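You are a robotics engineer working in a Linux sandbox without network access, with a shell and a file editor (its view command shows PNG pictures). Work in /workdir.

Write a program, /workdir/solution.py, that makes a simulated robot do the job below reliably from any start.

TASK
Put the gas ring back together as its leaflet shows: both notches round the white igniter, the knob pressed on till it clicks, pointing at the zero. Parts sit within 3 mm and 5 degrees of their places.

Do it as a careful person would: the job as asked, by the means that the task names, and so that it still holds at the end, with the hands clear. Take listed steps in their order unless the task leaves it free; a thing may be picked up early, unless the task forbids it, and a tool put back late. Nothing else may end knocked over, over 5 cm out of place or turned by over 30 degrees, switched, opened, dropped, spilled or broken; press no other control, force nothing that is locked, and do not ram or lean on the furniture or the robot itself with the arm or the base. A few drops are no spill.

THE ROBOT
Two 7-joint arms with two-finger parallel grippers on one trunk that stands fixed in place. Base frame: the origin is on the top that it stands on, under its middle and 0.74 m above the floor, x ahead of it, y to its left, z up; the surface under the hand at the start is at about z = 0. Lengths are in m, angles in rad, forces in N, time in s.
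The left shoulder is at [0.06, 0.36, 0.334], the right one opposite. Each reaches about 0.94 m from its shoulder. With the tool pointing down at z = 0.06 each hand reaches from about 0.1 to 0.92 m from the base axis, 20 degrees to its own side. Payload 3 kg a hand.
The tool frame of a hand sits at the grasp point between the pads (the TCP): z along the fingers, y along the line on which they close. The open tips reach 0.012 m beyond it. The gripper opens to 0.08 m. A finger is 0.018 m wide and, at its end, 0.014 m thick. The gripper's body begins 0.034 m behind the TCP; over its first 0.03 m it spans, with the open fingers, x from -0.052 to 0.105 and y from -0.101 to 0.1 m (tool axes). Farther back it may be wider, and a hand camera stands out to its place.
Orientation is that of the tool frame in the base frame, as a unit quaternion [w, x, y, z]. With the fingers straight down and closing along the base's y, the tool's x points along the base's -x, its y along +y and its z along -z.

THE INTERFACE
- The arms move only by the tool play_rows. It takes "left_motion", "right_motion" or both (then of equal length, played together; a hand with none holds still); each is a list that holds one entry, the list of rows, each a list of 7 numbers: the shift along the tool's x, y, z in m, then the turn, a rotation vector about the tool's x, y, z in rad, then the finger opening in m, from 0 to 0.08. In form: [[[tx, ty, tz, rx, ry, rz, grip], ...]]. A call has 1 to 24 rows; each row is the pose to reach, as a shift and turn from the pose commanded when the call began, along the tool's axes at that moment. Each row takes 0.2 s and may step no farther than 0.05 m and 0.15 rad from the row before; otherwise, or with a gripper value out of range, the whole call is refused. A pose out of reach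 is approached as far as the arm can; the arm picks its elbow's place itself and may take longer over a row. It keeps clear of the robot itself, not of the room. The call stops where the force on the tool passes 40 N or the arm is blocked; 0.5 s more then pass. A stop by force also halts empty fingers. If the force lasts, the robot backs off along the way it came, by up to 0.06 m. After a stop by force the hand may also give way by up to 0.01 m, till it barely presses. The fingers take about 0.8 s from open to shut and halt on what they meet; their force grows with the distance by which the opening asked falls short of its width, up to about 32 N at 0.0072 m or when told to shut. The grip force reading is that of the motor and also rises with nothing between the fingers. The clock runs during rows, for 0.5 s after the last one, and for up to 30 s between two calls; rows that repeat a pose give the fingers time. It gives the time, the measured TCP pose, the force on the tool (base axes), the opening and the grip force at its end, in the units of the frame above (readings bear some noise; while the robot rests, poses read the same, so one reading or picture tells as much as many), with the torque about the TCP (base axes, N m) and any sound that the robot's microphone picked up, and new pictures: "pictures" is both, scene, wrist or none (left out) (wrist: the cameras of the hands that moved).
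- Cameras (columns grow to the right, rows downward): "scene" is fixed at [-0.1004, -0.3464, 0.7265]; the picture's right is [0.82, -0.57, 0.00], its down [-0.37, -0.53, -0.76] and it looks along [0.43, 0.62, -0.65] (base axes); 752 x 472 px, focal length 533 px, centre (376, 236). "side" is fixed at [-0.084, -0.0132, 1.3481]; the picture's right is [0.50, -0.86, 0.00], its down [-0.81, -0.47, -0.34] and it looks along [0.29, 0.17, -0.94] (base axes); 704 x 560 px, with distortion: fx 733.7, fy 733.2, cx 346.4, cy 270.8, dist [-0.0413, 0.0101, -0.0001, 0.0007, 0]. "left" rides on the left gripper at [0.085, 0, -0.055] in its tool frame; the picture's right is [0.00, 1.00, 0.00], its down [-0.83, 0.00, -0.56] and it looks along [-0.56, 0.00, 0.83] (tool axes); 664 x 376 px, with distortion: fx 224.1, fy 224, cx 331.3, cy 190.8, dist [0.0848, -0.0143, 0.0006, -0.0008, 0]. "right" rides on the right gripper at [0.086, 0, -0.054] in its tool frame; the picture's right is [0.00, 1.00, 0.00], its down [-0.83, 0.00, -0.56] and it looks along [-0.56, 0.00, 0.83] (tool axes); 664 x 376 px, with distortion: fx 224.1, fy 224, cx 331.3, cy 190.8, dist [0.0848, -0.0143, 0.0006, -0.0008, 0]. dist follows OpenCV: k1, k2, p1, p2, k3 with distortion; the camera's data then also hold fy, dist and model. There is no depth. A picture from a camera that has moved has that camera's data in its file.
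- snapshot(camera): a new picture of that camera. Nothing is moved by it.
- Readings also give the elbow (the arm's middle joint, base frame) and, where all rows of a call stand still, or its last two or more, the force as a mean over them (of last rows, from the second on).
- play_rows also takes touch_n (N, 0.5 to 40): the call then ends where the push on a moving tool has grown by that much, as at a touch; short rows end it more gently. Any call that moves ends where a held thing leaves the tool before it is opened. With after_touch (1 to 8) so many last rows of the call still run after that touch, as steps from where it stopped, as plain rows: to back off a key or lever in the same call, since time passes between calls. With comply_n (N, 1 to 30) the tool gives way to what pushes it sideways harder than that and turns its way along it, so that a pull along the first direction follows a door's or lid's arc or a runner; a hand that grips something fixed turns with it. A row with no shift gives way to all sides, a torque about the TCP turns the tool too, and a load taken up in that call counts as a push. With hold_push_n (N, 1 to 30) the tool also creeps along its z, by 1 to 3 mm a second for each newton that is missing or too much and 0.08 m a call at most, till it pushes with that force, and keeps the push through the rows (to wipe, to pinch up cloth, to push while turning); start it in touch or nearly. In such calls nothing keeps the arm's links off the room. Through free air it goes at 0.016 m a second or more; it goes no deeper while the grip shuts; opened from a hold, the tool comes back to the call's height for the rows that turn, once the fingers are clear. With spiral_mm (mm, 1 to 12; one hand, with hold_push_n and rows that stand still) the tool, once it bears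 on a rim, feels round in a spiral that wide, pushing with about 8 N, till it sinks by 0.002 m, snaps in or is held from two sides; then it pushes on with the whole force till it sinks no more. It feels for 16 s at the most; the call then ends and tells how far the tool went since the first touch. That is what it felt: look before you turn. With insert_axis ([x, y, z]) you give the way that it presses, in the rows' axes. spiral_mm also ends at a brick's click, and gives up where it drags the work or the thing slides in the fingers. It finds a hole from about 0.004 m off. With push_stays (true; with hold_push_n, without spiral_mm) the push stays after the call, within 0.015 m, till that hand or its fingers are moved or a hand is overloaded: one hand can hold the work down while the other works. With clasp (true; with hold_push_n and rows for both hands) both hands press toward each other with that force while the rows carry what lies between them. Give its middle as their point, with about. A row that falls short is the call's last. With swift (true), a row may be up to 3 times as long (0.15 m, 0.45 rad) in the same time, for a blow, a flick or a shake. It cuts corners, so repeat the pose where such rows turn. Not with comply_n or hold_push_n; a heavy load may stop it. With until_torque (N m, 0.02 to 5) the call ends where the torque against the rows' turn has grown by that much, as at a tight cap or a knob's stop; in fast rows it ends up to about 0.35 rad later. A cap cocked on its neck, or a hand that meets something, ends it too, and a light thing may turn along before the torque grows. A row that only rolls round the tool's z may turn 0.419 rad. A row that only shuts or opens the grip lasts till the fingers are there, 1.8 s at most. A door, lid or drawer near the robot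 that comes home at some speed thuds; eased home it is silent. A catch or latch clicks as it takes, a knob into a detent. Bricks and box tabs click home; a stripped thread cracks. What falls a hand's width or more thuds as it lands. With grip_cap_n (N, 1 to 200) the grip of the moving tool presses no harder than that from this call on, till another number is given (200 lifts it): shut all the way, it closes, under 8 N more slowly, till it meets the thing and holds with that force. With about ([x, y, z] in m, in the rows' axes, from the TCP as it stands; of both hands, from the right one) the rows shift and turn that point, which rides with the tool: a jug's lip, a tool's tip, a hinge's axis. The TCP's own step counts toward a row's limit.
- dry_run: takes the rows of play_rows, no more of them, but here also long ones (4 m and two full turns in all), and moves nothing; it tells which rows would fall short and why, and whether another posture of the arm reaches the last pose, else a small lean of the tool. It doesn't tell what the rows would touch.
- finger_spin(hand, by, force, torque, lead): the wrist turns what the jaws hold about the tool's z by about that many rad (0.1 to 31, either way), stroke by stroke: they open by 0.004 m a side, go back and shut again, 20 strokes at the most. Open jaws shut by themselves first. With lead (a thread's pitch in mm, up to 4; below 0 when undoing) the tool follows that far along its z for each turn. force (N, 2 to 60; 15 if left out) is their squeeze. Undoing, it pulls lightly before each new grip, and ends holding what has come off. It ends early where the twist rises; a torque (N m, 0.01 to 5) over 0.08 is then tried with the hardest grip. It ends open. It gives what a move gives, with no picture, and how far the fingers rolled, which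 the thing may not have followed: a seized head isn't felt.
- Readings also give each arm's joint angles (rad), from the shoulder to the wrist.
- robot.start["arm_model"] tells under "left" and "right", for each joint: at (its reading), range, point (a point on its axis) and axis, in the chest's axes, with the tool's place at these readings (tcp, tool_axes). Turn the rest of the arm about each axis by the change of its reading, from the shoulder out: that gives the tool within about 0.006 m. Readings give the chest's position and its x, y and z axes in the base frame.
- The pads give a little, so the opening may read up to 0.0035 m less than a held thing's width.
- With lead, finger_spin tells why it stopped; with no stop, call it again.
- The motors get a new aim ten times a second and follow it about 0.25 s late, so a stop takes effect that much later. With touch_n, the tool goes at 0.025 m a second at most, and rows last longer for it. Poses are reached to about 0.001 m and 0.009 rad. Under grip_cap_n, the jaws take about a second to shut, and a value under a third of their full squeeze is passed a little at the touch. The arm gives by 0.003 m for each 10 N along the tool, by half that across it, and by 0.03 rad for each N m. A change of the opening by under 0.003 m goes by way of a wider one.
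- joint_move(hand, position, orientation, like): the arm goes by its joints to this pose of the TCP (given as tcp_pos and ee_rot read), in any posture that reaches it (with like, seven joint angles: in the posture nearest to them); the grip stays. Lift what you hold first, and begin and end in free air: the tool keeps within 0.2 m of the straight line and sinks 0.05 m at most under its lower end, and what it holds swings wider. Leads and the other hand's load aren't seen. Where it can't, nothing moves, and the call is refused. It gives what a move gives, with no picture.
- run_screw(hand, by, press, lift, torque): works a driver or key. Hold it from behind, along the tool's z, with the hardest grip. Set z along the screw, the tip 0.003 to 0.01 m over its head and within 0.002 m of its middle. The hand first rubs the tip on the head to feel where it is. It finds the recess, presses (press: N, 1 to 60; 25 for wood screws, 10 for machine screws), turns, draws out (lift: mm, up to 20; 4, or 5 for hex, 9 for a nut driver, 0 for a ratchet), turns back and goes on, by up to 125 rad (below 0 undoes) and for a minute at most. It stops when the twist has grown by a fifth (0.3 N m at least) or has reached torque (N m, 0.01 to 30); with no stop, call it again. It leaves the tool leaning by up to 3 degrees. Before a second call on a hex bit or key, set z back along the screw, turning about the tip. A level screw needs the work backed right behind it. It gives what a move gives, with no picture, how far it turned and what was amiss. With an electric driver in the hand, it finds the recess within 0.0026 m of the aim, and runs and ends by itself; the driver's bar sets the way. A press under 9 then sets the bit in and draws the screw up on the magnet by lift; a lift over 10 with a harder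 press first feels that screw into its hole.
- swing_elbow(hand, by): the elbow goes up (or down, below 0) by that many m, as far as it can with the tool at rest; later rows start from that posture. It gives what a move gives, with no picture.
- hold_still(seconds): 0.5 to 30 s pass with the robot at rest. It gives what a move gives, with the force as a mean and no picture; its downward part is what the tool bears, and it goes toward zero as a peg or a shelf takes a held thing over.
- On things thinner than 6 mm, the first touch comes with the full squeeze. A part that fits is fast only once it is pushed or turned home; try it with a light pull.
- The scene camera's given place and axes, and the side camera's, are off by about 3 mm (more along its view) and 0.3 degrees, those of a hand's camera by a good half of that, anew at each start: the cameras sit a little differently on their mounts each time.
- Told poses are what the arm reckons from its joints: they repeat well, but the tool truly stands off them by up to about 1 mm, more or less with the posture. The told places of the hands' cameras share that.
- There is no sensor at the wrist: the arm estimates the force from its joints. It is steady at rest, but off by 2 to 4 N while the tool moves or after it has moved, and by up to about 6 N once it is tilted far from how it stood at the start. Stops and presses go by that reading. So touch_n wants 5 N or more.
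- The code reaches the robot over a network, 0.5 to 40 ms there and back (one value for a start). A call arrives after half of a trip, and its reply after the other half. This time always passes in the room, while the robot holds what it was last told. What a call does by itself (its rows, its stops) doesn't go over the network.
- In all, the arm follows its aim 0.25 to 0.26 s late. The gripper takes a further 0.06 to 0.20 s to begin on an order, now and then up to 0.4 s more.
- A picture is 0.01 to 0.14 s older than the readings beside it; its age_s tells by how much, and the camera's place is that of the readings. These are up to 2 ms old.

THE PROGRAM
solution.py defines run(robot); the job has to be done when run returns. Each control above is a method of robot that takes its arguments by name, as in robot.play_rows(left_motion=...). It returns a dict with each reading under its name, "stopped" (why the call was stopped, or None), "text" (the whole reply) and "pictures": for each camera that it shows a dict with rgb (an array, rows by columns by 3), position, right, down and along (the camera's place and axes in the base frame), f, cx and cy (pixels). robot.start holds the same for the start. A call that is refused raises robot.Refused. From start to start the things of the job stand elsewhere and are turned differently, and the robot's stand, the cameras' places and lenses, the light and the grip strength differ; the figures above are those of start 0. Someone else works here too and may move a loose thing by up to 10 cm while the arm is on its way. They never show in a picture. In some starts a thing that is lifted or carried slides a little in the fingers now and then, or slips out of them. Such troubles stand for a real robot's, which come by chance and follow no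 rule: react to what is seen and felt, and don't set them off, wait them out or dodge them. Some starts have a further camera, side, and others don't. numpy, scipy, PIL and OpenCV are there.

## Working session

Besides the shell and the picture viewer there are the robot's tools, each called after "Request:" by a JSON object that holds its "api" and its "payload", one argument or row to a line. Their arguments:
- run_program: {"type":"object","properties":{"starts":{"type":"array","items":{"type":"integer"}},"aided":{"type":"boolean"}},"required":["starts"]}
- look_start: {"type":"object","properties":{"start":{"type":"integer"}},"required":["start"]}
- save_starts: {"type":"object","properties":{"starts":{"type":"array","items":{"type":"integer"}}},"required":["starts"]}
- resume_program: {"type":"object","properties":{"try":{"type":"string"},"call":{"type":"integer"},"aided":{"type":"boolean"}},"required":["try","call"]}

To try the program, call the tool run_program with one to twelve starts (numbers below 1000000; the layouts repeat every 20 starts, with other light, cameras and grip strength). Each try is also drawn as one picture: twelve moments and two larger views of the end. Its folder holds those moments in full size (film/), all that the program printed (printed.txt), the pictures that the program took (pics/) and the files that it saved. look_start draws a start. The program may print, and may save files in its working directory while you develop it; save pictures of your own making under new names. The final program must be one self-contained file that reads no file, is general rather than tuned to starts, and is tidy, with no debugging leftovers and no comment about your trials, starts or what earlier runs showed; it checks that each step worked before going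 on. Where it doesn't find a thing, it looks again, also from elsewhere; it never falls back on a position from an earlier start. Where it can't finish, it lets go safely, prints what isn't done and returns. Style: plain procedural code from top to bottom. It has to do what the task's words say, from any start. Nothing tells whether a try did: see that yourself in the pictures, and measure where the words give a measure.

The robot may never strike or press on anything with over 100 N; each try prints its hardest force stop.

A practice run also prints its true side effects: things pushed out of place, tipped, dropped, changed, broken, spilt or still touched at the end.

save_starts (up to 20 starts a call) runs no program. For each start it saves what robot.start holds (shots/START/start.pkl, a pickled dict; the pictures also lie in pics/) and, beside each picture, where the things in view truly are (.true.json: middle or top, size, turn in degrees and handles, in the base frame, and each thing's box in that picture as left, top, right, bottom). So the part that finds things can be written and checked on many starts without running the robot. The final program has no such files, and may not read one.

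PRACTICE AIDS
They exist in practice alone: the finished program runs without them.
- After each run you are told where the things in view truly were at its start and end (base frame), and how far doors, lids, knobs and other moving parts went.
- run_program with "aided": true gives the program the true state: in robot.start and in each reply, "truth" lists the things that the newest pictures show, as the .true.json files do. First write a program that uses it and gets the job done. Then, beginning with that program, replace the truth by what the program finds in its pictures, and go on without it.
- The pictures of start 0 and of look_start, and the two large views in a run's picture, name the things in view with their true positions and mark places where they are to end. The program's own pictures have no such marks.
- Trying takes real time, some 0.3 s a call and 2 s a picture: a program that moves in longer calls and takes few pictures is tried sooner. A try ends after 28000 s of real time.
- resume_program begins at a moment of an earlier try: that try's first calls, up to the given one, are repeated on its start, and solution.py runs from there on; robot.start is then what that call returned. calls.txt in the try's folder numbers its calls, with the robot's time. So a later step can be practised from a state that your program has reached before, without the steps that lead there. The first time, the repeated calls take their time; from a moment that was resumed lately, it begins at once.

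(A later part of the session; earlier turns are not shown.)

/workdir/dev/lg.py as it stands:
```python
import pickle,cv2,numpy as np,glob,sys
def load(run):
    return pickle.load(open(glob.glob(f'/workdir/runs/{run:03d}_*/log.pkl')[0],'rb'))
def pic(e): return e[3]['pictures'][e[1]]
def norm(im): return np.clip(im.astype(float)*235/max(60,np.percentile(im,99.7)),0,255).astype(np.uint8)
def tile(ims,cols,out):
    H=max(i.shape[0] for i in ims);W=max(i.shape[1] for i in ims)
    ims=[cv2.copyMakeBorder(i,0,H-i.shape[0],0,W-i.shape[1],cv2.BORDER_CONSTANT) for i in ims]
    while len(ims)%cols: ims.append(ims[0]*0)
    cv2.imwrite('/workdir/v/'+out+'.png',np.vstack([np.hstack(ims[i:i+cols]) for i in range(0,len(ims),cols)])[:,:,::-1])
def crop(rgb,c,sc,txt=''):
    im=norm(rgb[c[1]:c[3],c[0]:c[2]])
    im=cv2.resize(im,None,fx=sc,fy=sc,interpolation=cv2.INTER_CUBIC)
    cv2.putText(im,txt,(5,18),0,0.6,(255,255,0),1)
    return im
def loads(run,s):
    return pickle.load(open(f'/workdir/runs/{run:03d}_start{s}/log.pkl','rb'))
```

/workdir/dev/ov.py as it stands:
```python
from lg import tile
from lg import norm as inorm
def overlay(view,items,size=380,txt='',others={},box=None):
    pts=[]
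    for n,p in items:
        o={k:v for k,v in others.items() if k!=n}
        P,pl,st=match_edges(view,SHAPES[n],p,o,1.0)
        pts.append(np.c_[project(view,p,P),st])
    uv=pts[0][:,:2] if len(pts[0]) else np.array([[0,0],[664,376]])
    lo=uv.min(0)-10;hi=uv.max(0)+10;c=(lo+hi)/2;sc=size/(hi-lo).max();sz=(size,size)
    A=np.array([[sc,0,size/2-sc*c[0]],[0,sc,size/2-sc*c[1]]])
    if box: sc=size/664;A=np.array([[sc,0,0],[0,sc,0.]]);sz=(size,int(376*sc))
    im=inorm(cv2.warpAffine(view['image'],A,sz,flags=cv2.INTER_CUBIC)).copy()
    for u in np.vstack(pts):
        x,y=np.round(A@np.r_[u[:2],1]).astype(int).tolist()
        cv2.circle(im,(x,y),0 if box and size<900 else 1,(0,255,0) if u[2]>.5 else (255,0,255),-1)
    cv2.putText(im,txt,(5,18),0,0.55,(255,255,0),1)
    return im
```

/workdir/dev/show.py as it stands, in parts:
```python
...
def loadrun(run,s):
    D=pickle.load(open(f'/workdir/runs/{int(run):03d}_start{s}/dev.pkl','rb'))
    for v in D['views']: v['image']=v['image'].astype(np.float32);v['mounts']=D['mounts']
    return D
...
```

```bash
cd /workdir && cat dev/hooks.py dev/show.py dev/sum.py dev/build.sh; ls runs | tail -20
```

```text
# ================= dev hooks
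import pickle as _pk, sys as _sys, time as _time, traceback as _tb
_NM={'stove':'gas ring','pan':'drip pan','crown':'burner crown','cap':'burner cap','support':'pan support','star':'coffee pot star','collar':'knob collar','knob':'gas knob'}
_D={'views':[],'fits':[],'log':[],'name':'stove','w':None,'plans':[]}
def _log(*a):
    w=_D['w'];_D['log'].append('%5.0f '%(w['reply']['clock'] if w and 'reply' in w else 0)+' '.join(str(x) for x in a))
def _p6(p):
    e=Rotation.from_matrix(p[:3,:3]).as_euler('ZYX')/DEG
    return '(%.1f %.1f %.1f|%.1f %.1f %.1f)'%(*(p[:3,3]/MM),*e)
def _s6(a,b): return '[%.2f %.2f %.2f|%.2f %.2f %.2f]'%tuple(step_between(a,b)/SPREAD_UNITS)
class _Spy:
    def __init__(s,r): s.r=r;s.start=r.start;s.Refused=r.Refused;s.n=0
    def __getattr__(s,k):
        f=getattr(s.r,k)
        def g(**kw):
            r=f(**kw);s.n+=1
            if k=='snapshot':
                _D.update({'ring':t['centre'] for t in r.get('truth',[]) if t['name']=='gas ring'})
                _D['truth']=[t for t in r.get('truth',[]) if t['name']==_NM[_D['name']]]
            elif k=='dry_run':
                if 'short' in r['text']: _log('DRY',r['text'][:330])
            else:
                ex=[l for l in r['text'].split('\n') if l and 'joints allow' not in l and 'stops so far' not in l and not l.startswith(('clock','left_','right_','chest'))]
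                h='left' if 'left_motion' in kw or kw.get('hand')=='left' else 'right'
                if ex or r['stopped']: _log('CALL',s.n,k,h,r[h+'_ft_force'],r[h+'_width'],' | '.join(ex)[:400])
            return r
        return g
def _wrap(fn,after):
    f=globals()[fn]
    def g(*a,**k):
        r=f(*a,**k);after(r,*a,**k);return r
    globals()[fn]=g
def _a_look(v,w,h):
    _D['w']=w;v['id']=len(_D['views']);v['truth']=_D.get('truth');v['call']=w['robot'].n
    _D['views'].append(v)
def _tr(v): return ' '.join('T(%s y%s t%s z%s)'%(t['centre'][:2],t['yaw'],t['tilt'],t['foot_top_z'][0]) for t in v.get('truth') or [])
def _a_fit(r,name,views,pose,spread,others,axes=None,calibrate=False):
    who=_sys._getframe(2).f_code.co_name
    if who in ('recognise','<genexpr>','<listcomp>'): return
    _D['fits'].append((who,name,[v['id'] for v in views],pose,r[0],r[1],dict(others)))
    _log('  f%d'%(len(_D['fits'])-1),who,name,'v%d/%d'%(views[-1]['id'],len(views)),'q%.2f'%r[1],_s6(pose,r[0]),_p6(r[0]) if who in('pick','close_in','survey') else '',_tr(views[-1]) if who in('pick','close_in') else '')
    if calibrate: _log('MOUNT',*[_s6(CAMERA_MOUNT,views[0]['mounts'][h]) for h in HANDS])
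def _a_rec(r,name,views,pose,spread,others):
    who=_sys._getframe(2).f_code.co_name
    if who=='detect': return
    _D['fits'].append((who,name,[v['id'] for v in views],pose,r[0],r[1],dict(others)))
    _log('  f%d'%(len(_D['fits'])-1),who,name,'v%d/%d'%(views[-1]['id'],len(views)),'q%.2f'%r[1],_s6(pose,r[0]),_tr(views[-1]))
def _a_detect(r,name,views,low,high,others,*a,**k):
    if r[0] is not None: _D['fits'].append(('detect',name,[v['id'] for v in best_views(name,views,r[0],others,3)],r[0],r[0],r[1],dict(others)))
    _log('  f%d'%(len(_D['fits'])-1),'detect',name,'q%.2f'%r[1],_p6(r[0]) if r[0] is not None else None)
def _a_plan(r,w,name,*a):
    if r is None: return _log('PLAN',name,None)
    h,g,goal=r['hand'],r['grasp'],r['target']@r['turn'];f=lambda t:'r%.3f tw%.0f yaw%.0f'%(arm_coordinates(h,t)[1],arm_coordinates(h,t)[3]/DEG,np.arctan2(-t[1,0],-t[0,0])/DEG)
    _log('PLAN',name,h,'call',w['robot'].n,'pitch %.0f'%(arm_coordinates(h,goal@g)[4]/DEG+.3),f(w['poses'][name]@g),'->',f(goal@g),'cost %.1f'%r['cost'],_p6(goal),'w%.0f'%(r['width']/MM))
def _a_watch(r,w,plan,views):
    name=plan['name']
    if not r: return _log(' WATCH lost',w['reply'][plan['hand']+'_width'])
    e='';t=_D['views'][-1].get('truth')
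    if t and 'ring' in _D:
        rel=apply(inv(w['poses']['stove'])@w['poses'][name],np.array([0,0,SHAPES[name]['top']/2]))
        tr=np.array(t[0]['centre'])-[_D['ring'][0]+.016,_D['ring'][1],0]
        e='ERR %.1f %.1f %.1f y%.0f t%.0f'%(*((rel-[-tr[1],tr[0],tr[2]])/MM),t[0]['yaw'],t[0]['tilt'])
    old=plan.get('_held');plan['_held']=plan['held'];d=abs(shift_between(name,old,plan['held'])).max()
    _log(' watch',name,'c%d'%w['robot'].n,_p6(inv(goal_of(w,plan))@w['poses'][name]),'SLIDE '+_s6(np.eye(4),plan['held']@inv(old)) if d>1.5*MM else '',e)
def _a_pick(r,w,p):
    p['_held']=p.get('held');h=p['hand']
    _log('PICK',p['name'],_s6(p['grasp'],inv(p['held'])) if r else None,w['reply'][h+'_width'],w['reply'][h+'_gripper_force'])
_wrap('look',_a_look);_wrap('fit',_a_fit);_wrap('recognise',_a_rec);_wrap('detect',_a_detect);_wrap('plan_step',_a_plan);_wrap('watch',_a_watch);_wrap('pick',_a_pick)
_wrap('lower',lambda r,w,p,*a:_log('LOWER',p['name'],bool(r),_tr(_D['views'][-1])))
_wrap('carry',lambda r,w,p,*a:r or _log('CARRYFAIL',_p6(w['tools'][p['hand']])[:18],w['reply'][p['hand']+'_width']))
_wrap('lay_down',lambda r,w,p,*a:_log('LAID',r))
_wrap('search',lambda r,w,n,*a:_log('SEARCH',n,r,_tr(_D['views'][-1])))
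_wrap('is_seated',lambda r,w,n,*a:_log('LETGO',n,bool(r),_p6(inv(seat_of(w,n))@w['poses'][n]) if n in w['poses'] else None))
_fp=fit_part
def fit_part(w,name):
    _D['name']=name;r=_fp(w,name);_log('DONE',name,r);return r
_run=run
def run(robot):
    t=_time.process_time()
    try: _run(_Spy(robot))
    except Exception: _log('EXC',_tb.format_exc());print('EXC')
    finally:
        _log('END cpu %.0f'%(_time.process_time()-t))
        open('log.txt','w').write('\n'.join(_D['log'])+'\n')
        w=_D['w'] or {}
        _pk.dump({'views':[{k:x for k,x in dict(v,image=v['image'].astype(np.float16)).items() if k not in('mounts','open')} for v in _D['views']],'fits':_D['fits'],'mounts':w.get('mounts'),'room':w.get('room'),'poses':w.get('poses')},open('dev.pkl','wb'))
# show.py run start size fit[:box] ...
import sys,glob,pickle
sys.path.insert(0,'/workdir/dev')
exec(''.join(open(f).read() for f in sorted(glob.glob('/workdir/src/[a-d]_*.py')))+open('/workdir/dev/ov.py').read())
def loadrun(run,s):
    D=pickle.load(open(f'/workdir/runs/{int(run):03d}_start{s}/dev.pkl','rb'))
    for v in D['views']: v['image']=v['image'].astype(np.float32);v['mounts']=D['mounts']
    return D
if __name__=='__main__':
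    D=loadrun(sys.argv[1],sys.argv[2]);size=int(sys.argv[3]);ims=[]
    for a in sys.argv[4:]:
        if a[0]=='v':
            im=inorm(cv2.resize(D['views'][int(a[1:])]['image'],None,fx=size/664,fy=size/664,interpolation=cv2.INTER_CUBIC)).copy();cv2.putText(im,a,(5,18),0,0.55,(255,255,0),1);ims.append(im);continue
        who,n,ids,p0,p,q,o=D['fits'][int(a.rstrip('b'))]
        ims.append(overlay(D['views'][ids[0 if who=='detect' else -1]],[(n,p)],size,f'{a} {who} {q:.2f}',o,a.endswith('b')))
    tile(ims,min(len(ims),2000//size),'a')
import sys,glob,re
for d in sorted(glob.glob(f'/workdir/runs/{int(sys.argv[1]):03d}_start*'),key=lambda d:int(d.split('start')[1])):
    if len(sys.argv)>2 and d.split('start')[1] not in sys.argv[2:]: continue
    print('=====',d.split('/')[-1]);cur='';last='';n=0
    for l in open(d+'/log.txt'):
        t=l[6:].strip();w=t.split()
        if not w: continue
        if w[0]=='PLAN': cur+=' |'+(f" {w[2][0].upper()} c{w[4]} p{w[6]} {w[13]} ${w[15]}" if len(w)>5 else t)+(' RELAY' if ' 0.0|' in t else '');n=0
        elif w[0]=='watch':
            n+=1;last=t[t.index('ERR')+4:] if 'ERR' in t else ''
            if 'SLIDE' in t: cur+=' '+re.search(r'SLIDE \[.*?\]',t).group(0)
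        elif w[0]=='LOWER': cur+=f' n{n} e({last})'+('' if w[2]=='True' else ' NOTHOME');n=0
        elif w[0]=='LETGO': cur+=' go'+' '.join(w[3:])+q+('' if w[2]=='True' else ' BAD')
        elif w[0]=='DONE': print(w[1],cur,'' if w[2]=='True' else 'FAILED');cur=''
        elif w[0]=='PICK': cur+=' NOPICK' if w[2]=='None' else ''
        elif w[0]=='CALL':
            k=[x for x in ('left the tool','snap','pop','thud','as much as was asked','out of reach','blocked') if x in t]
            cur+=' <'+w[1]+' '+(','.join(k).replace('as much as was asked','touch') or t[20:200])+'>'
        elif w[0]=='DRY': cur+=' D'+re.search(r'\(row (\d+)',t).group(1)+('A' if 'other arm' in t else 'B' if 'body' in t else 'S' if 'stretch' in t else 'J')
        elif re.match(r'f\d+',w[0]):
            q=' '+w[4] if w[1]!='detect' else ''
            if w[1]=='detect': cur+=f' {w[2][:3]}{w[3][2:]}'
        elif w[0]=='MOUNT': pass
        elif w[0]=='END': print(cur,l.strip())
        else: cur+=' '+t[:200]
#!/bin/bash
cd /workdir
if [ "$1" = final ]; then cat src/[a-d]_*.py > solution.py; else cat src/[a-d]_*.py dev/hooks.py $1 > solution.py; fi
python -c "import runpy;runpy.run_path('solution.py')" && wc -l solution.py
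006_start11
006_start12
006_start13
006_start14
006_start7
007_start15
008_start3
009_start0
009_start1
009_start11
009_start13
009_start14
009_start5
010_start1
011_start0
011_start1
011_start10
011_start11
011_start2
011_start5
```

```bash
cd /workdir && grep -n -i "knob" runs/011_start0/log.txt | head -60; python dev/show.py 11 0 260 266 268 270 272 288 290
```

```text
12:   69   f9 detect knob q0.92 (458.2 80.4 0.0|-100.0 0.0 0.0)
368:  432 PLAN knob right call 326 pitch 10 r0.606 tw-115 yaw-25 -> r0.648 tw-130 yaw-15 cost 4.2 (242.9 259.5 66.4|-90.1 0.0 0.0) w36
369:  444   f266 close_in knob v128/1 q0.81 [-0.81 -0.18 0.03|-0.00 0.00 -0.88] (458.2 81.2 0.0|-100.9 0.0 -0.0) T([0.458, 0.081] y-100.0 t0 z0.0)
370:  444   f267 close_in knob v128/1 q0.81 [-0.03 -0.04 0.05|-0.00 0.00 -0.37] (458.1 81.2 0.1|-101.2 0.0 -0.0) T([0.458, 0.081] y-100.0 t0 z0.0)
371:  448   f268 close_in knob v129/1 q0.86 [-0.20 -0.17 0.07|-0.00 0.00 -0.99] (458.1 81.4 0.1|-101.8 0.0 -0.0) T([0.458, 0.081] y-100.0 t0 z0.0)
372:  448   f269 close_in knob v129/2 q0.85 [0.07 0.05 0.03|-0.01 0.00 -0.07] (458.1 81.4 0.0|-101.9 0.0 -0.0) T([0.458, 0.081] y-100.0 t0 z0.0)
373:  451   f270 close_in knob v130/1 q0.80 [-0.28 0.36 0.06|-0.01 -0.00 -0.77] (458.5 81.6 0.1|-102.6 -0.0 -0.0) T([0.458, 0.081] y-100.0 t0 z0.0)
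374:  451   f271 close_in knob v130/3 q0.81 [0.11 -0.39 0.28|-0.01 0.01 -0.60] (458.1 81.6 0.3|-102.2 0.0 -0.0) T([0.458, 0.081] y-100.0 t0 z0.0)
375:  453   f272 pick knob v131/1 q0.73 [-1.25 0.50 -0.05|-0.07 -0.11 -0.83] (458.8 82.7 0.2|-103.1 -0.1 -0.1) T([0.459, 0.082] y-101.0 t0 z0.0)
376:  453 PICK knob [0.26 -0.14 0.26|-0.01 -0.15 -0.97] 0.0351 32.0
377:  459   f273 sight_load knob v132/1 q0.53 [-0.12 -0.06 -0.06|-0.06 0.04 0.00]  
378:  459   f274 sight_load knob v132/1 q0.69 [-0.35 -0.69 0.14|-3.54 1.14 -0.68]  
380:  459  watch knob c340 (-0.9 -0.4 54.4|-0.8 1.7 -3.7)  ERR -0.6 0.3 -0.2 y-97 t1
381:  461   f276 sight_load knob v133/1 q0.63 [-0.05 0.02 0.01|0.01 0.03 -0.05]  
382:  461   f277 sight_load knob v133/1 q0.69 [-0.10 -0.04 0.07|0.03 0.14 -0.79]  
384:  461  watch knob c342 (-0.4 0.4 34.2|-0.4 0.1 0.3)  ERR -0.4 0.4 0.6 y-97 t4
385:  462   f279 sight_load knob v134/1 q0.54 [-0.04 0.01 0.01|-0.01 0.03 -0.06]  
386:  462   f280 sight_load knob v134/1 q0.64 [-0.04 0.01 -0.07|-0.28 0.19 -0.82]  
388:  462  watch knob c344 (-0.1 -0.3 23.7|-0.7 -0.2 -0.3)  ERR -0.1 -0.3 0.1 y-96 t4
389:  464   f282 sight_load knob v135/1 q0.61 [-0.03 -0.01 -0.00|-0.00 0.05 -0.05]  
390:  464   f283 sight_load knob v135/1 q0.64 [-0.06 -0.08 0.05|0.23 0.12 -0.77]  
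392:  464  watch knob c346 (-0.2 -0.3 18.7|-0.3 -0.1 -0.3)  ERR -0.2 -0.3 0.1 y-96 t4
393:  465   f285 sight_load knob v136/1 q0.54 [-0.06 0.01 -0.00|0.02 0.04 -0.03]  
394:  465   f286 sight_load knob v136/1 q0.59 [-0.11 0.07 0.02|0.64 0.10 -0.67]  
396:  465  watch knob c348 (-0.3 -0.4 17.4|-0.2 -0.1 -0.3)  ERR -0.3 -0.3 -0.2 y-96 t4
398:  468   f288 lower knob v137/1 q0.32 [0.35 -0.29 0.08|-0.05 0.15 -1.05]  
399:  468 LOWER knob True T([0.243, 0.26] y-96.0 t2 z0.066)
401:  472   f290 is_seated knob v139/2 q0.47 [-0.27 0.14 0.26|-0.33 0.16 -3.51] T([0.243, 0.26] y-96.0 t0 z0.067)
402:  472 LETGO knob True (-0.3 0.1 0.3|-3.5 0.1 -0.3)
403:  472 DONE knob True
```

```bash
cd /workdir && python dev/show.py 11 0 480 270 270b 272 272b 274 274b 290 290b
```

```text
(no output)
```

View /workdir/v/a.png

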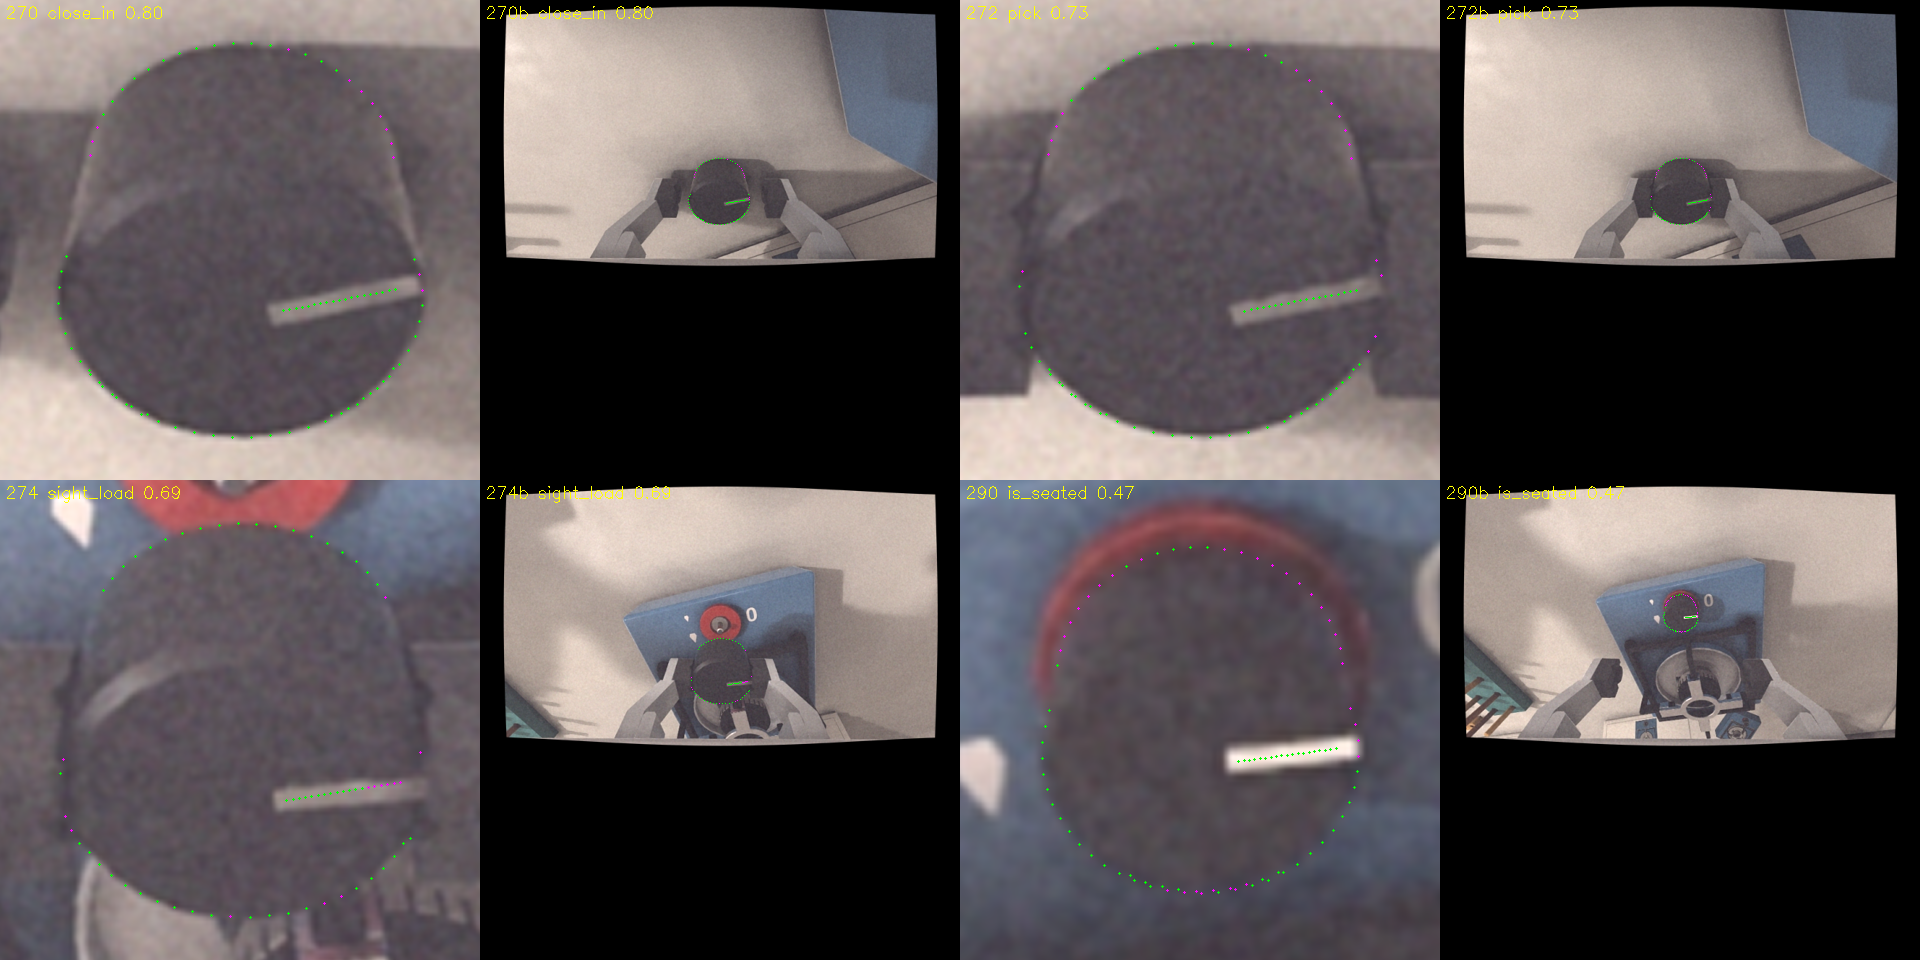

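```bash
cd /workdir && cat dev/ba.py dev/ov.py; python - <<'E'
import json,glob
f=sorted(glob.glob('/workdir/shots/0/pics/*.true.json'))
print(f)
for t in json.load(open(f[-1])) if isinstance(json.load(open(f[-1])),list) else json.load(open(f[-1])).values(): print(t)
E
```

```text
# bundle adjustment of the model's dimensions over saved runs
import sys;sys.path.insert(0,'/workdir/dev')
from show import *
import scipy.sparse as sp, scipy.sparse.linalg as spl, collections
from multiprocessing import Pool
def groups(name):
    out=[]
    for e in SHAPES[name]['edges']:
        p=e[:3]/MM;d=e[3:6];n=np.array([d[1],-d[0],0]);extra=[]
        if abs(d[2])>.5 or e[6]>=DARK_LINE: out.append(None);continue
        c=np.zeros(3);tag=''
        if name=='stove':
            if e[6]==OUTLINE: tag='side%+d%+d'%(round(n[0]),round(n[1]))
            elif norm(p[:2]-[28,0])<4: c=np.array([28,0,0]);tag='ign';extra=[('ign x',[1,0,0])]
            elif norm(p[:2]-[0,-119])<12: c=SHAPES['stove']['solids'][4][1][:3,3]/MM;tag='spin';extra=[('spin y',[0,1,0])]
            elif norm(abs(p[:2])-78)<12: c=np.r_[abs(SHAPES['stove']['solids'][-1][1][0,3]/MM)*np.sign(p[:2]),0];tag='sock';extra=[('sock d',c/78)]
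        if name=='support' and p[2]<9.4: out.append(None);continue
        off=(p-c)@n
        if abs(off)<.05: tag+='notch'
        out.append((f'{name} {tag} o{round(off,1)+0.0:.1f} z{p[2]:.1f}',n,extra))
    return out
G={n:groups(n) for n in SHAPES}
def rows_of(job):
    run,s=job;D=loadrun(run,s);V=D['views'];R=f'{run}.{s}';obs=[]
    F=D['fits'];sv=[f for f in F if f[0]=='survey'][-1];stove=sv[4]
    det={}
    for f in F:
        if f[0]=='detect' and f[1]!='stove': det.setdefault(f[1],f[4])
    for i in sv[2]: obs.append(('stove',i,stove,det,f'v{i}','stove',None,0.5))
    last=None;seen=set()
    for k,f in enumerate(F):
        who,n,ids,p0,p,q,o=f
        if who in('pick','close_in') and len(ids)==3 and p[2,3]<.01:
            lev=frame(*p[:2,3],0,np.arctan2(p[1,0],p[0,0]))
            for i in ids: obs.append((n,i,p,o,f'p{k}',f'{n}{k}',lev,1))
        if who=='sight_stove' and q>.4:
            i=ids[-1];ep=f's{ids[0]}'
            if sum(e==ep for e,_ in seen)<5:
                for j in ids:
                    if (ep,j) not in seen: seen.add((ep,j));obs.append(('stove',j,p,o,ep,'stove',stove,.7))
            last=ep
        if who in('let_go','is_seated') and q>.45 and p[2,3]>.05 and len(ids)==2:
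            yaw=np.arctan2(p[1,0],p[0,0])
            if n in('pan','crown','knob') and abs(wrapped(yaw+np.pi/2))>.1: continue
            lev=frame(*p[:2,3],STEPS[n]['seat'][1]*MM,yaw)
            if abs(lev[2,3]-p[2,3])<.003:
                for i in ids: obs.append((n,i,p,o,last,f'{n}{k}',lev,1))
    rows=[]
    for n,i,p,o,ep,th,lev,wt in obs:
        v=V[i];P,pl,st=match_edges(v,SHAPES[n],p,o,2.0)
        if not len(P): continue
        idx=[int(np.argmin(((SHAPES[n]['edges'][:,:3]-x)**2).sum(1))) for x in P]
        lev=p if lev is None else lev
        e0=edge_rates(v,p,np.eye(4),P,pl)[0]
        e,own,mt=edge_rates(v,lev,np.eye(4),P,pl)
        for j,k in enumerate(idx):
            g=G[n][k]
            if g is None: continue
            if st[j]<.3: rows.append((g[0],None));continue
            J={};w=own[j,:3]*MM
            J[g[0]+' dn']=w@g[1];J[g[0]+' dz']=w[2]
            for nm,vec in g[2]: J['stove '+nm]=w@vec
            J[f'T{R}{th}x']=w[0];J[f'T{R}{th}y']=w[1];J[f'T{R}{th}a']=own[j,5]*DEG
            if n!='stove' and lev[2,3]>.05: J['seat '+n]=w[2]
            for a,x in zip('xyz',lev[:3,:3]@w): J[f'E{R}{ep}{a}']=x
            for a in range(6): J[f'M{R}{v["hand"]}{a}']=mt[j,a]*(MM if a<3 else .1*DEG)
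            rows.append((g[0],J,e[j],e0[j],st[j]*wt))
    return rows
if __name__=='__main__':
    jobs=[(int(d.split('/')[-2][:3]),d.split('start')[1].split('/')[0]) for r in sys.argv[1:] for d in sorted(glob.glob(f'/workdir/runs/{int(r):03d}_start*/dev.pkl'))]
    allr=sum(Pool(2).map(rows_of,jobs),[]);tot=collections.Counter(r[0] for r in allr);rows=[r for r in allr if r[1]]
    names={};I=[];Jx=[];X=[]
    for i,r in enumerate(rows):
        for k,x in r[1].items(): I.append(i);Jx.append(names.setdefault(k,len(names)));X.append(x)
    A=sp.csr_matrix((X,(I,Jx)));e=np.array([r[2] for r in rows]);res=np.array([r[3] for r in rows]);st=np.array([r[4] for r in rows])
    pri=np.array([{'T':5,'E':.35,'M':2}.get(k[0],1.0) for k in names])
    for sc in (1,.8,.6,.5,.4,.4,.4):
        w=st/(1+(res/sc)**2)*0.7;N=(A.T@sp.diags(w)@A).toarray()+np.diag(pri**-2.)
        x=np.linalg.solve(N,-A.T@(w*e));res=e+A@x
    sd=np.sqrt(np.diag(inv(N)));gn=np.array([r[0] for r in rows])
    for g in sorted(tot):
        m=gn==g
        if m.sum()<100: continue
        a,b=names[g+' dn'],names[g+' dz'];o,z=float(g.split(' o')[1].split()[0]),float(g.split(' z')[1])
        print('%-32s -> %7.2f %6.2f  (%+.2f %+.2f) ±%.2f %.2f n%d %d%% mad%.2f'%(g,o+x[a],z+x[b],x[a],x[b],sd[a],sd[b],m.sum(),100*m.sum()/tot[g],np.median(abs(res[m]))))
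    print([(k,round(float(x[i]),2)) for k,i in names.items() if k[0] not in 'TEM' and k[-3:] not in(' dn',' dz')])
    M=np.array([[x[names[k[:-1]+str(a)]] for a in range(6)] for k in names if k[0]=='M' and k[-1]=='0']);print('mount mean',M.mean(0).round(2),'sd',M.std(0).round(2))
    for t in 'vps':
        import re
        Ez=np.array([[x[names[k[:-1]+a]] for a in 'xyz'] for k in names if re.match(r'E[\d.]+'+t+r'\d+z',k)]);print('E',t,Ez.mean(0).round(2),Ez.std(0).round(2))
from lg import tile
from lg import norm as inorm
def overlay(view,items,size=380,txt='',others={},box=None):
    pts=[]
    for n,p in items:
        o={k:v for k,v in others.items() if k!=n}
        P,pl,st=match_edges(view,SHAPES[n],p,o,1.0)
        pts.append(np.c_[project(view,p,P),st])
    uv=pts[0][:,:2] if len(pts[0]) else np.array([[0,0],[664,376]])
    lo=uv.min(0)-10;hi=uv.max(0)+10;c=(lo+hi)/2;sc=size/(hi-lo).max();sz=(size,size)
    A=np.array([[sc,0,size/2-sc*c[0]],[0,sc,size/2-sc*c[1]]])
    if box: sc=size/664;A=np.array([[sc,0,0],[0,sc,0.]]);sz=(size,int(376*sc))
    im=inorm(cv2.warpAffine(view['image'],A,sz,flags=cv2.INTER_CUBIC)).copy()
    for u in np.vstack(pts):
        x,y=np.round(A@np.r_[u[:2],1]).astype(int).tolist()
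        cv2.circle(im,(x,y),0 if box and size<900 else 1,(0,255,0) if u[2]>.5 else (255,0,255),-1)
    cv2.putText(im,txt,(5,18),0,0.55,(255,255,0),1)
    return im
['/workdir/shots/0/pics/000_left.true.json', '/workdir/shots/0/pics/000_right.true.json', '/workdir/shots/0/pics/000_scene.true.json', '/workdir/shots/0/pics/000_side.true.json']
0.0
[{'name': 'drip pan', 'centre': [0.186, 0.032, 0.007], 'size': [0.124, 0.124, 0.013], 'yaw': 128.0, 'tilt': 0, 'foot_top_z': [0.0, 0.013], 'box': [365, 351, 434, 420]}, {'name': 'burner crown', 'centre': [0.391, 0.421, 0.011], 'size': [0.057, 0.057, 0.022], 'yaw': -75.0, 'tilt': 0, 'foot_top_z': [0.0, 0.022], 'box': [263, 184, 293, 214]}, {'name': 'burner cap', 'centre': [0.5, 0.558, 0.007], 'size': [0.058, 0.058, 0.014], 'yaw': -35.0, 'tilt': 0, 'foot_top_z': [0.0, 0.014], 'box': [236, 117, 265, 142]}, {'name': 'pan support', 'centre': [0.224, 0.489, 0.025], 'size': [0.163, 0.163, 0.05], 'yaw': 10.0, 'tilt': 0, 'foot_top_z': [0.0, 0.05], 'box': [153, 202, 258, 277]}, {'name': 'coffee pot star', 'centre': [0.356, 0.08, 0.006], 'size': [0.104, 0.104, 0.012], 'yaw': 167.0, 'tilt': 0, 'foot_top_z': [0.0, 0.012], 'box': [397, 275, 443, 319]}, {'name': 'knob collar', 'centre': [0.354, -0.038, 0.004], 'size': [0.039, 0.039, 0.008], 'yaw': -137.0, 'tilt': 0, 'foot_top_z': [0.0, 0.008], 'box': [462, 317, 486, 339]}, {'name': 'gas knob', 'centre': [0.458, 0.081, 0.011], 'size': [0.036, 0.036, 0.022], 'yaw': -100.0, 'tilt': 0, 'foot_top_z': [0.0, 0.022], 'box': [435, 242, 454, 263]}, {'name': 'gas ring leaflet', 'centre': [0.616, 0.221, 0.133], 'size': [0.42, 0.193, 0.265], 'yaw': -87.0, 'tilt': 0, 'foot_top_z': [0.0, 0.265], 'box': [307, 20, 519, 241]}, {'name': 'toy pail', 'centre': [0.436, 0.65, 0.017], 'size': [0.024, 0.02, 0.033], 'yaw':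 120.0, 'tilt': 0, 'foot_top_z': [0.0, 0.033]}, {'name': 'grey stone ring', 'centre': [0.346, 0.665, 0.006], 'size': [0.052, 0.052, 0.012], 'yaw': 90.0, 'tilt': 0, 'foot_top_z': [0.0, 0.012]}, {'name': 'short peg', 'centre': [0.414, -0.143, 0.041], 'size': [0.01, 0.01, 0.07], 'yaw': 90.0, 'tilt': 0, 'foot_top_z': [0.006, 0.076], 'box': [537, 315, 550, 329]}, {'name': 'red stone ring', 'centre': [0.251, 0.665, 0.006], 'size': [0.056, 0.056, 0.012], 'yaw': 123.0, 'tilt': 0, 'foot_top_z': [0.0, 0.012]}, {'name': 'tall peg', 'centre': [0.37, -0.143, 0.062], 'size': [0.01, 0.01, 0.112], 'yaw': 90.0, 'tilt': 0, 'foot_top_z': [0.006, 0.118], 'box': [527, 330, 545, 349]}, {'name': 'gas ring', 'centre': [0.346, 0.26, 0.042], 'size': [0.2, 0.264, 0.083], 'yaw': -90.0, 'tilt': 0, 'foot_top_z': [0.0, 0.083], 'box': [255, 179, 410, 336]}, {'name': 'tall peg', 'centre': [0.414, -0.187, 0.062], 'size': [0.01, 0.01, 0.112], 'yaw': 90.0, 'tilt': 0, 'foot_top_z': [0.006, 0.118], 'box': [558, 321, 578, 340]}, {'name': 'roof knob', 'centre': [0.426, 0.71, 0.009], 'size': [0.015, 0.015, 0.018], 'yaw': 90.0, 'tilt': 0, 'foot_top_z': [0.0, 0.018], 'box': [170, 122, 175, 130]}]
```

```bash
cd /workdir && grep -h "SLIDE" runs/0{08,09,10,11}_*/log.txt | cut -c1-200 | head -30
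```

```text
  143  watch pan c90 (0.1 -1.7 46.5|0.1 0.4 -0.4) SLIDE [-0.03 -0.20 -0.04|0.12 0.76 -0.15] ERR -0.9 0.4 1.0 y-90 t1
  160  watch pan c112 (0.5 -0.3 47.1|0.4 0.7 0.2) SLIDE [-0.03 -0.16 -0.01|-0.22 0.58 -0.14] ERR -0.4 0.7 1.6 y-90 t1
  117  watch pan c65 (1.1 -0.6 63.9|-0.2 0.5 0.6) SLIDE [-0.05 0.22 0.04|-0.68 0.03 -0.28] ERR 0.2 1.3 0.4 y-91 t1
  115  watch pan c62 (0.3 -0.6 63.1|-0.2 1.1 0.2) SLIDE [0.01 0.33 0.08|-1.03 -0.09 -0.07] ERR -0.5 -0.6 0.6 y-91 t1
  331  watch support c214 (5.9 -0.8 40.1|89.9 0.0 -5.7) SLIDE [-0.07 0.01 0.38|-0.02 -5.98 -0.01] ERR 0.4 0.2 -0.7 y180 t6
  175  watch crown c104 (-0.8 0.9 11.2|-0.1 -0.7 -0.1) SLIDE [-1.47 -0.04 1.06|0.10 0.52 0.10] ERR 0.0 -0.0 -0.7 y-90 t0
  291  watch support c186 (2.0 1.0 42.7|0.1 -3.8 -0.2) SLIDE [0.30 0.03 0.38|-0.03 -3.84 -0.05] ERR 0.4 0.1 -0.3 y-90 t4
  359  watch star c246 (0.0 -0.3 15.5|0.1 0.8 0.8) SLIDE [-0.22 -0.11 0.73|-1.13 -0.09 0.08] ERR -0.7 -0.3 -0.1 y-180 t1
  375  watch star c266 (-1.0 -1.9 16.2|-0.2 2.0 -1.3) SLIDE [-0.27 -0.14 -0.07|-0.84 2.29 -0.13] ERR -0.9 0.1 -0.4 y180 t2
  208  watch crown c130 (2.7 -4.2 20.2|1.1 -4.9 -9.4) SLIDE [0.39 0.20 -1.07|0.14 10.64 -0.95] ERR -0.3 -0.4 1.1 y-89 t11
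  116  watch pan c60 (0.4 0.5 64.0|-0.5 1.2 -0.3) SLIDE [0.03 0.25 0.05|-1.08 0.25 -0.17] ERR -0.5 -0.5 0.5 y-91 t1
  336  watch collar c245 (-1.4 -0.9 46.5|-0.9 -0.4 3.6) SLIDE [-1.78 -0.22 -1.13|0.67 3.25 1.23] ERR -0.3 -0.2 1.8 y-103 t3
  420  watch knob c298 (0.6 -2.1 51.8|-0.5 -2.4 -3.3) SLIDE [-1.36 -0.17 1.43|-0.24 3.97 0.99] ERR 0.1 -0.5 -0.9 y-92 t2
  186  watch pan c119 (2.2 -0.8 62.8|-1.3 -5.3 -1.0) SLIDE [1.52 -0.04 0.05|1.99 -4.85 1.71] ERR -0.4 -0.6 0.3 y-92 t6
  199  watch pan c132 (-1.1 -0.2 32.8|-0.7 5.5 -1.4) SLIDE [-0.18 0.04 0.38|-0.38 5.67 0.69] ERR -0.4 -0.0 0.3 y-91 t6grep: runs/010_*/log.txt: No such file or directory
```

```bash
cd /workdir && ls runs/*/dev.pkl | tr '\n' ' '; cat > dev/k1.py <<'E'
import sys;sys.path.insert(0,'/workdir/dev')
from show import *
ims=[]
for d in sorted(glob.glob('/workdir/runs/0*/dev.pkl')):
    run,s=int(d.split('/')[-2][:3]),d.split('start')[1].split('/')[0]
    if run<6: continue
    try: D=loadrun(run,s)
    except Exception as e: print(run,s,e);continue
    for k,f in enumerate(D['fits']):
        who,n,ids,p0,p,q,o=f
        if n=='knob' and who in('close_in','pick') and len(ids)==3:
            v=D['views'][ids[-1]]
            v.setdefault('load',{})
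            ims.append(overlay(v,[(n,p)],400,f'{run}.{s} {k}',o))
print(len(ims));tile(ims,5,'a')
E
python dev/k1.py
```

```text
runs/008_start3/dev.pkl runs/009_start0/dev.pkl runs/009_start1/dev.pkl runs/009_start11/dev.pkl runs/009_start13/dev.pkl runs/009_start14/dev.pkl runs/009_start5/dev.pkl runs/011_start0/dev.pkl runs/011_start1/dev.pkl runs/011_start10/dev.pkl runs/011_start11/dev.pkl runs/011_start2/dev.pkl runs/011_start5/dev.pkl Traceback (most recent call last):
  File "/workdir/dev/k1.py", line 14, in <module>
    ims.append(overlay(v,[(n,p)],400,f'{run}.{s} {k}',o))
               ~~~~~~~^^^^^^^^^^^^^^^^^^^^^^^^^^^^^^^^^^
  File "<string>", line 1409, in overlay
  File "<string>", line 379, in match_edges
  File "<string>", line 369, in edge_profiles
KeyError: 'grain'
```

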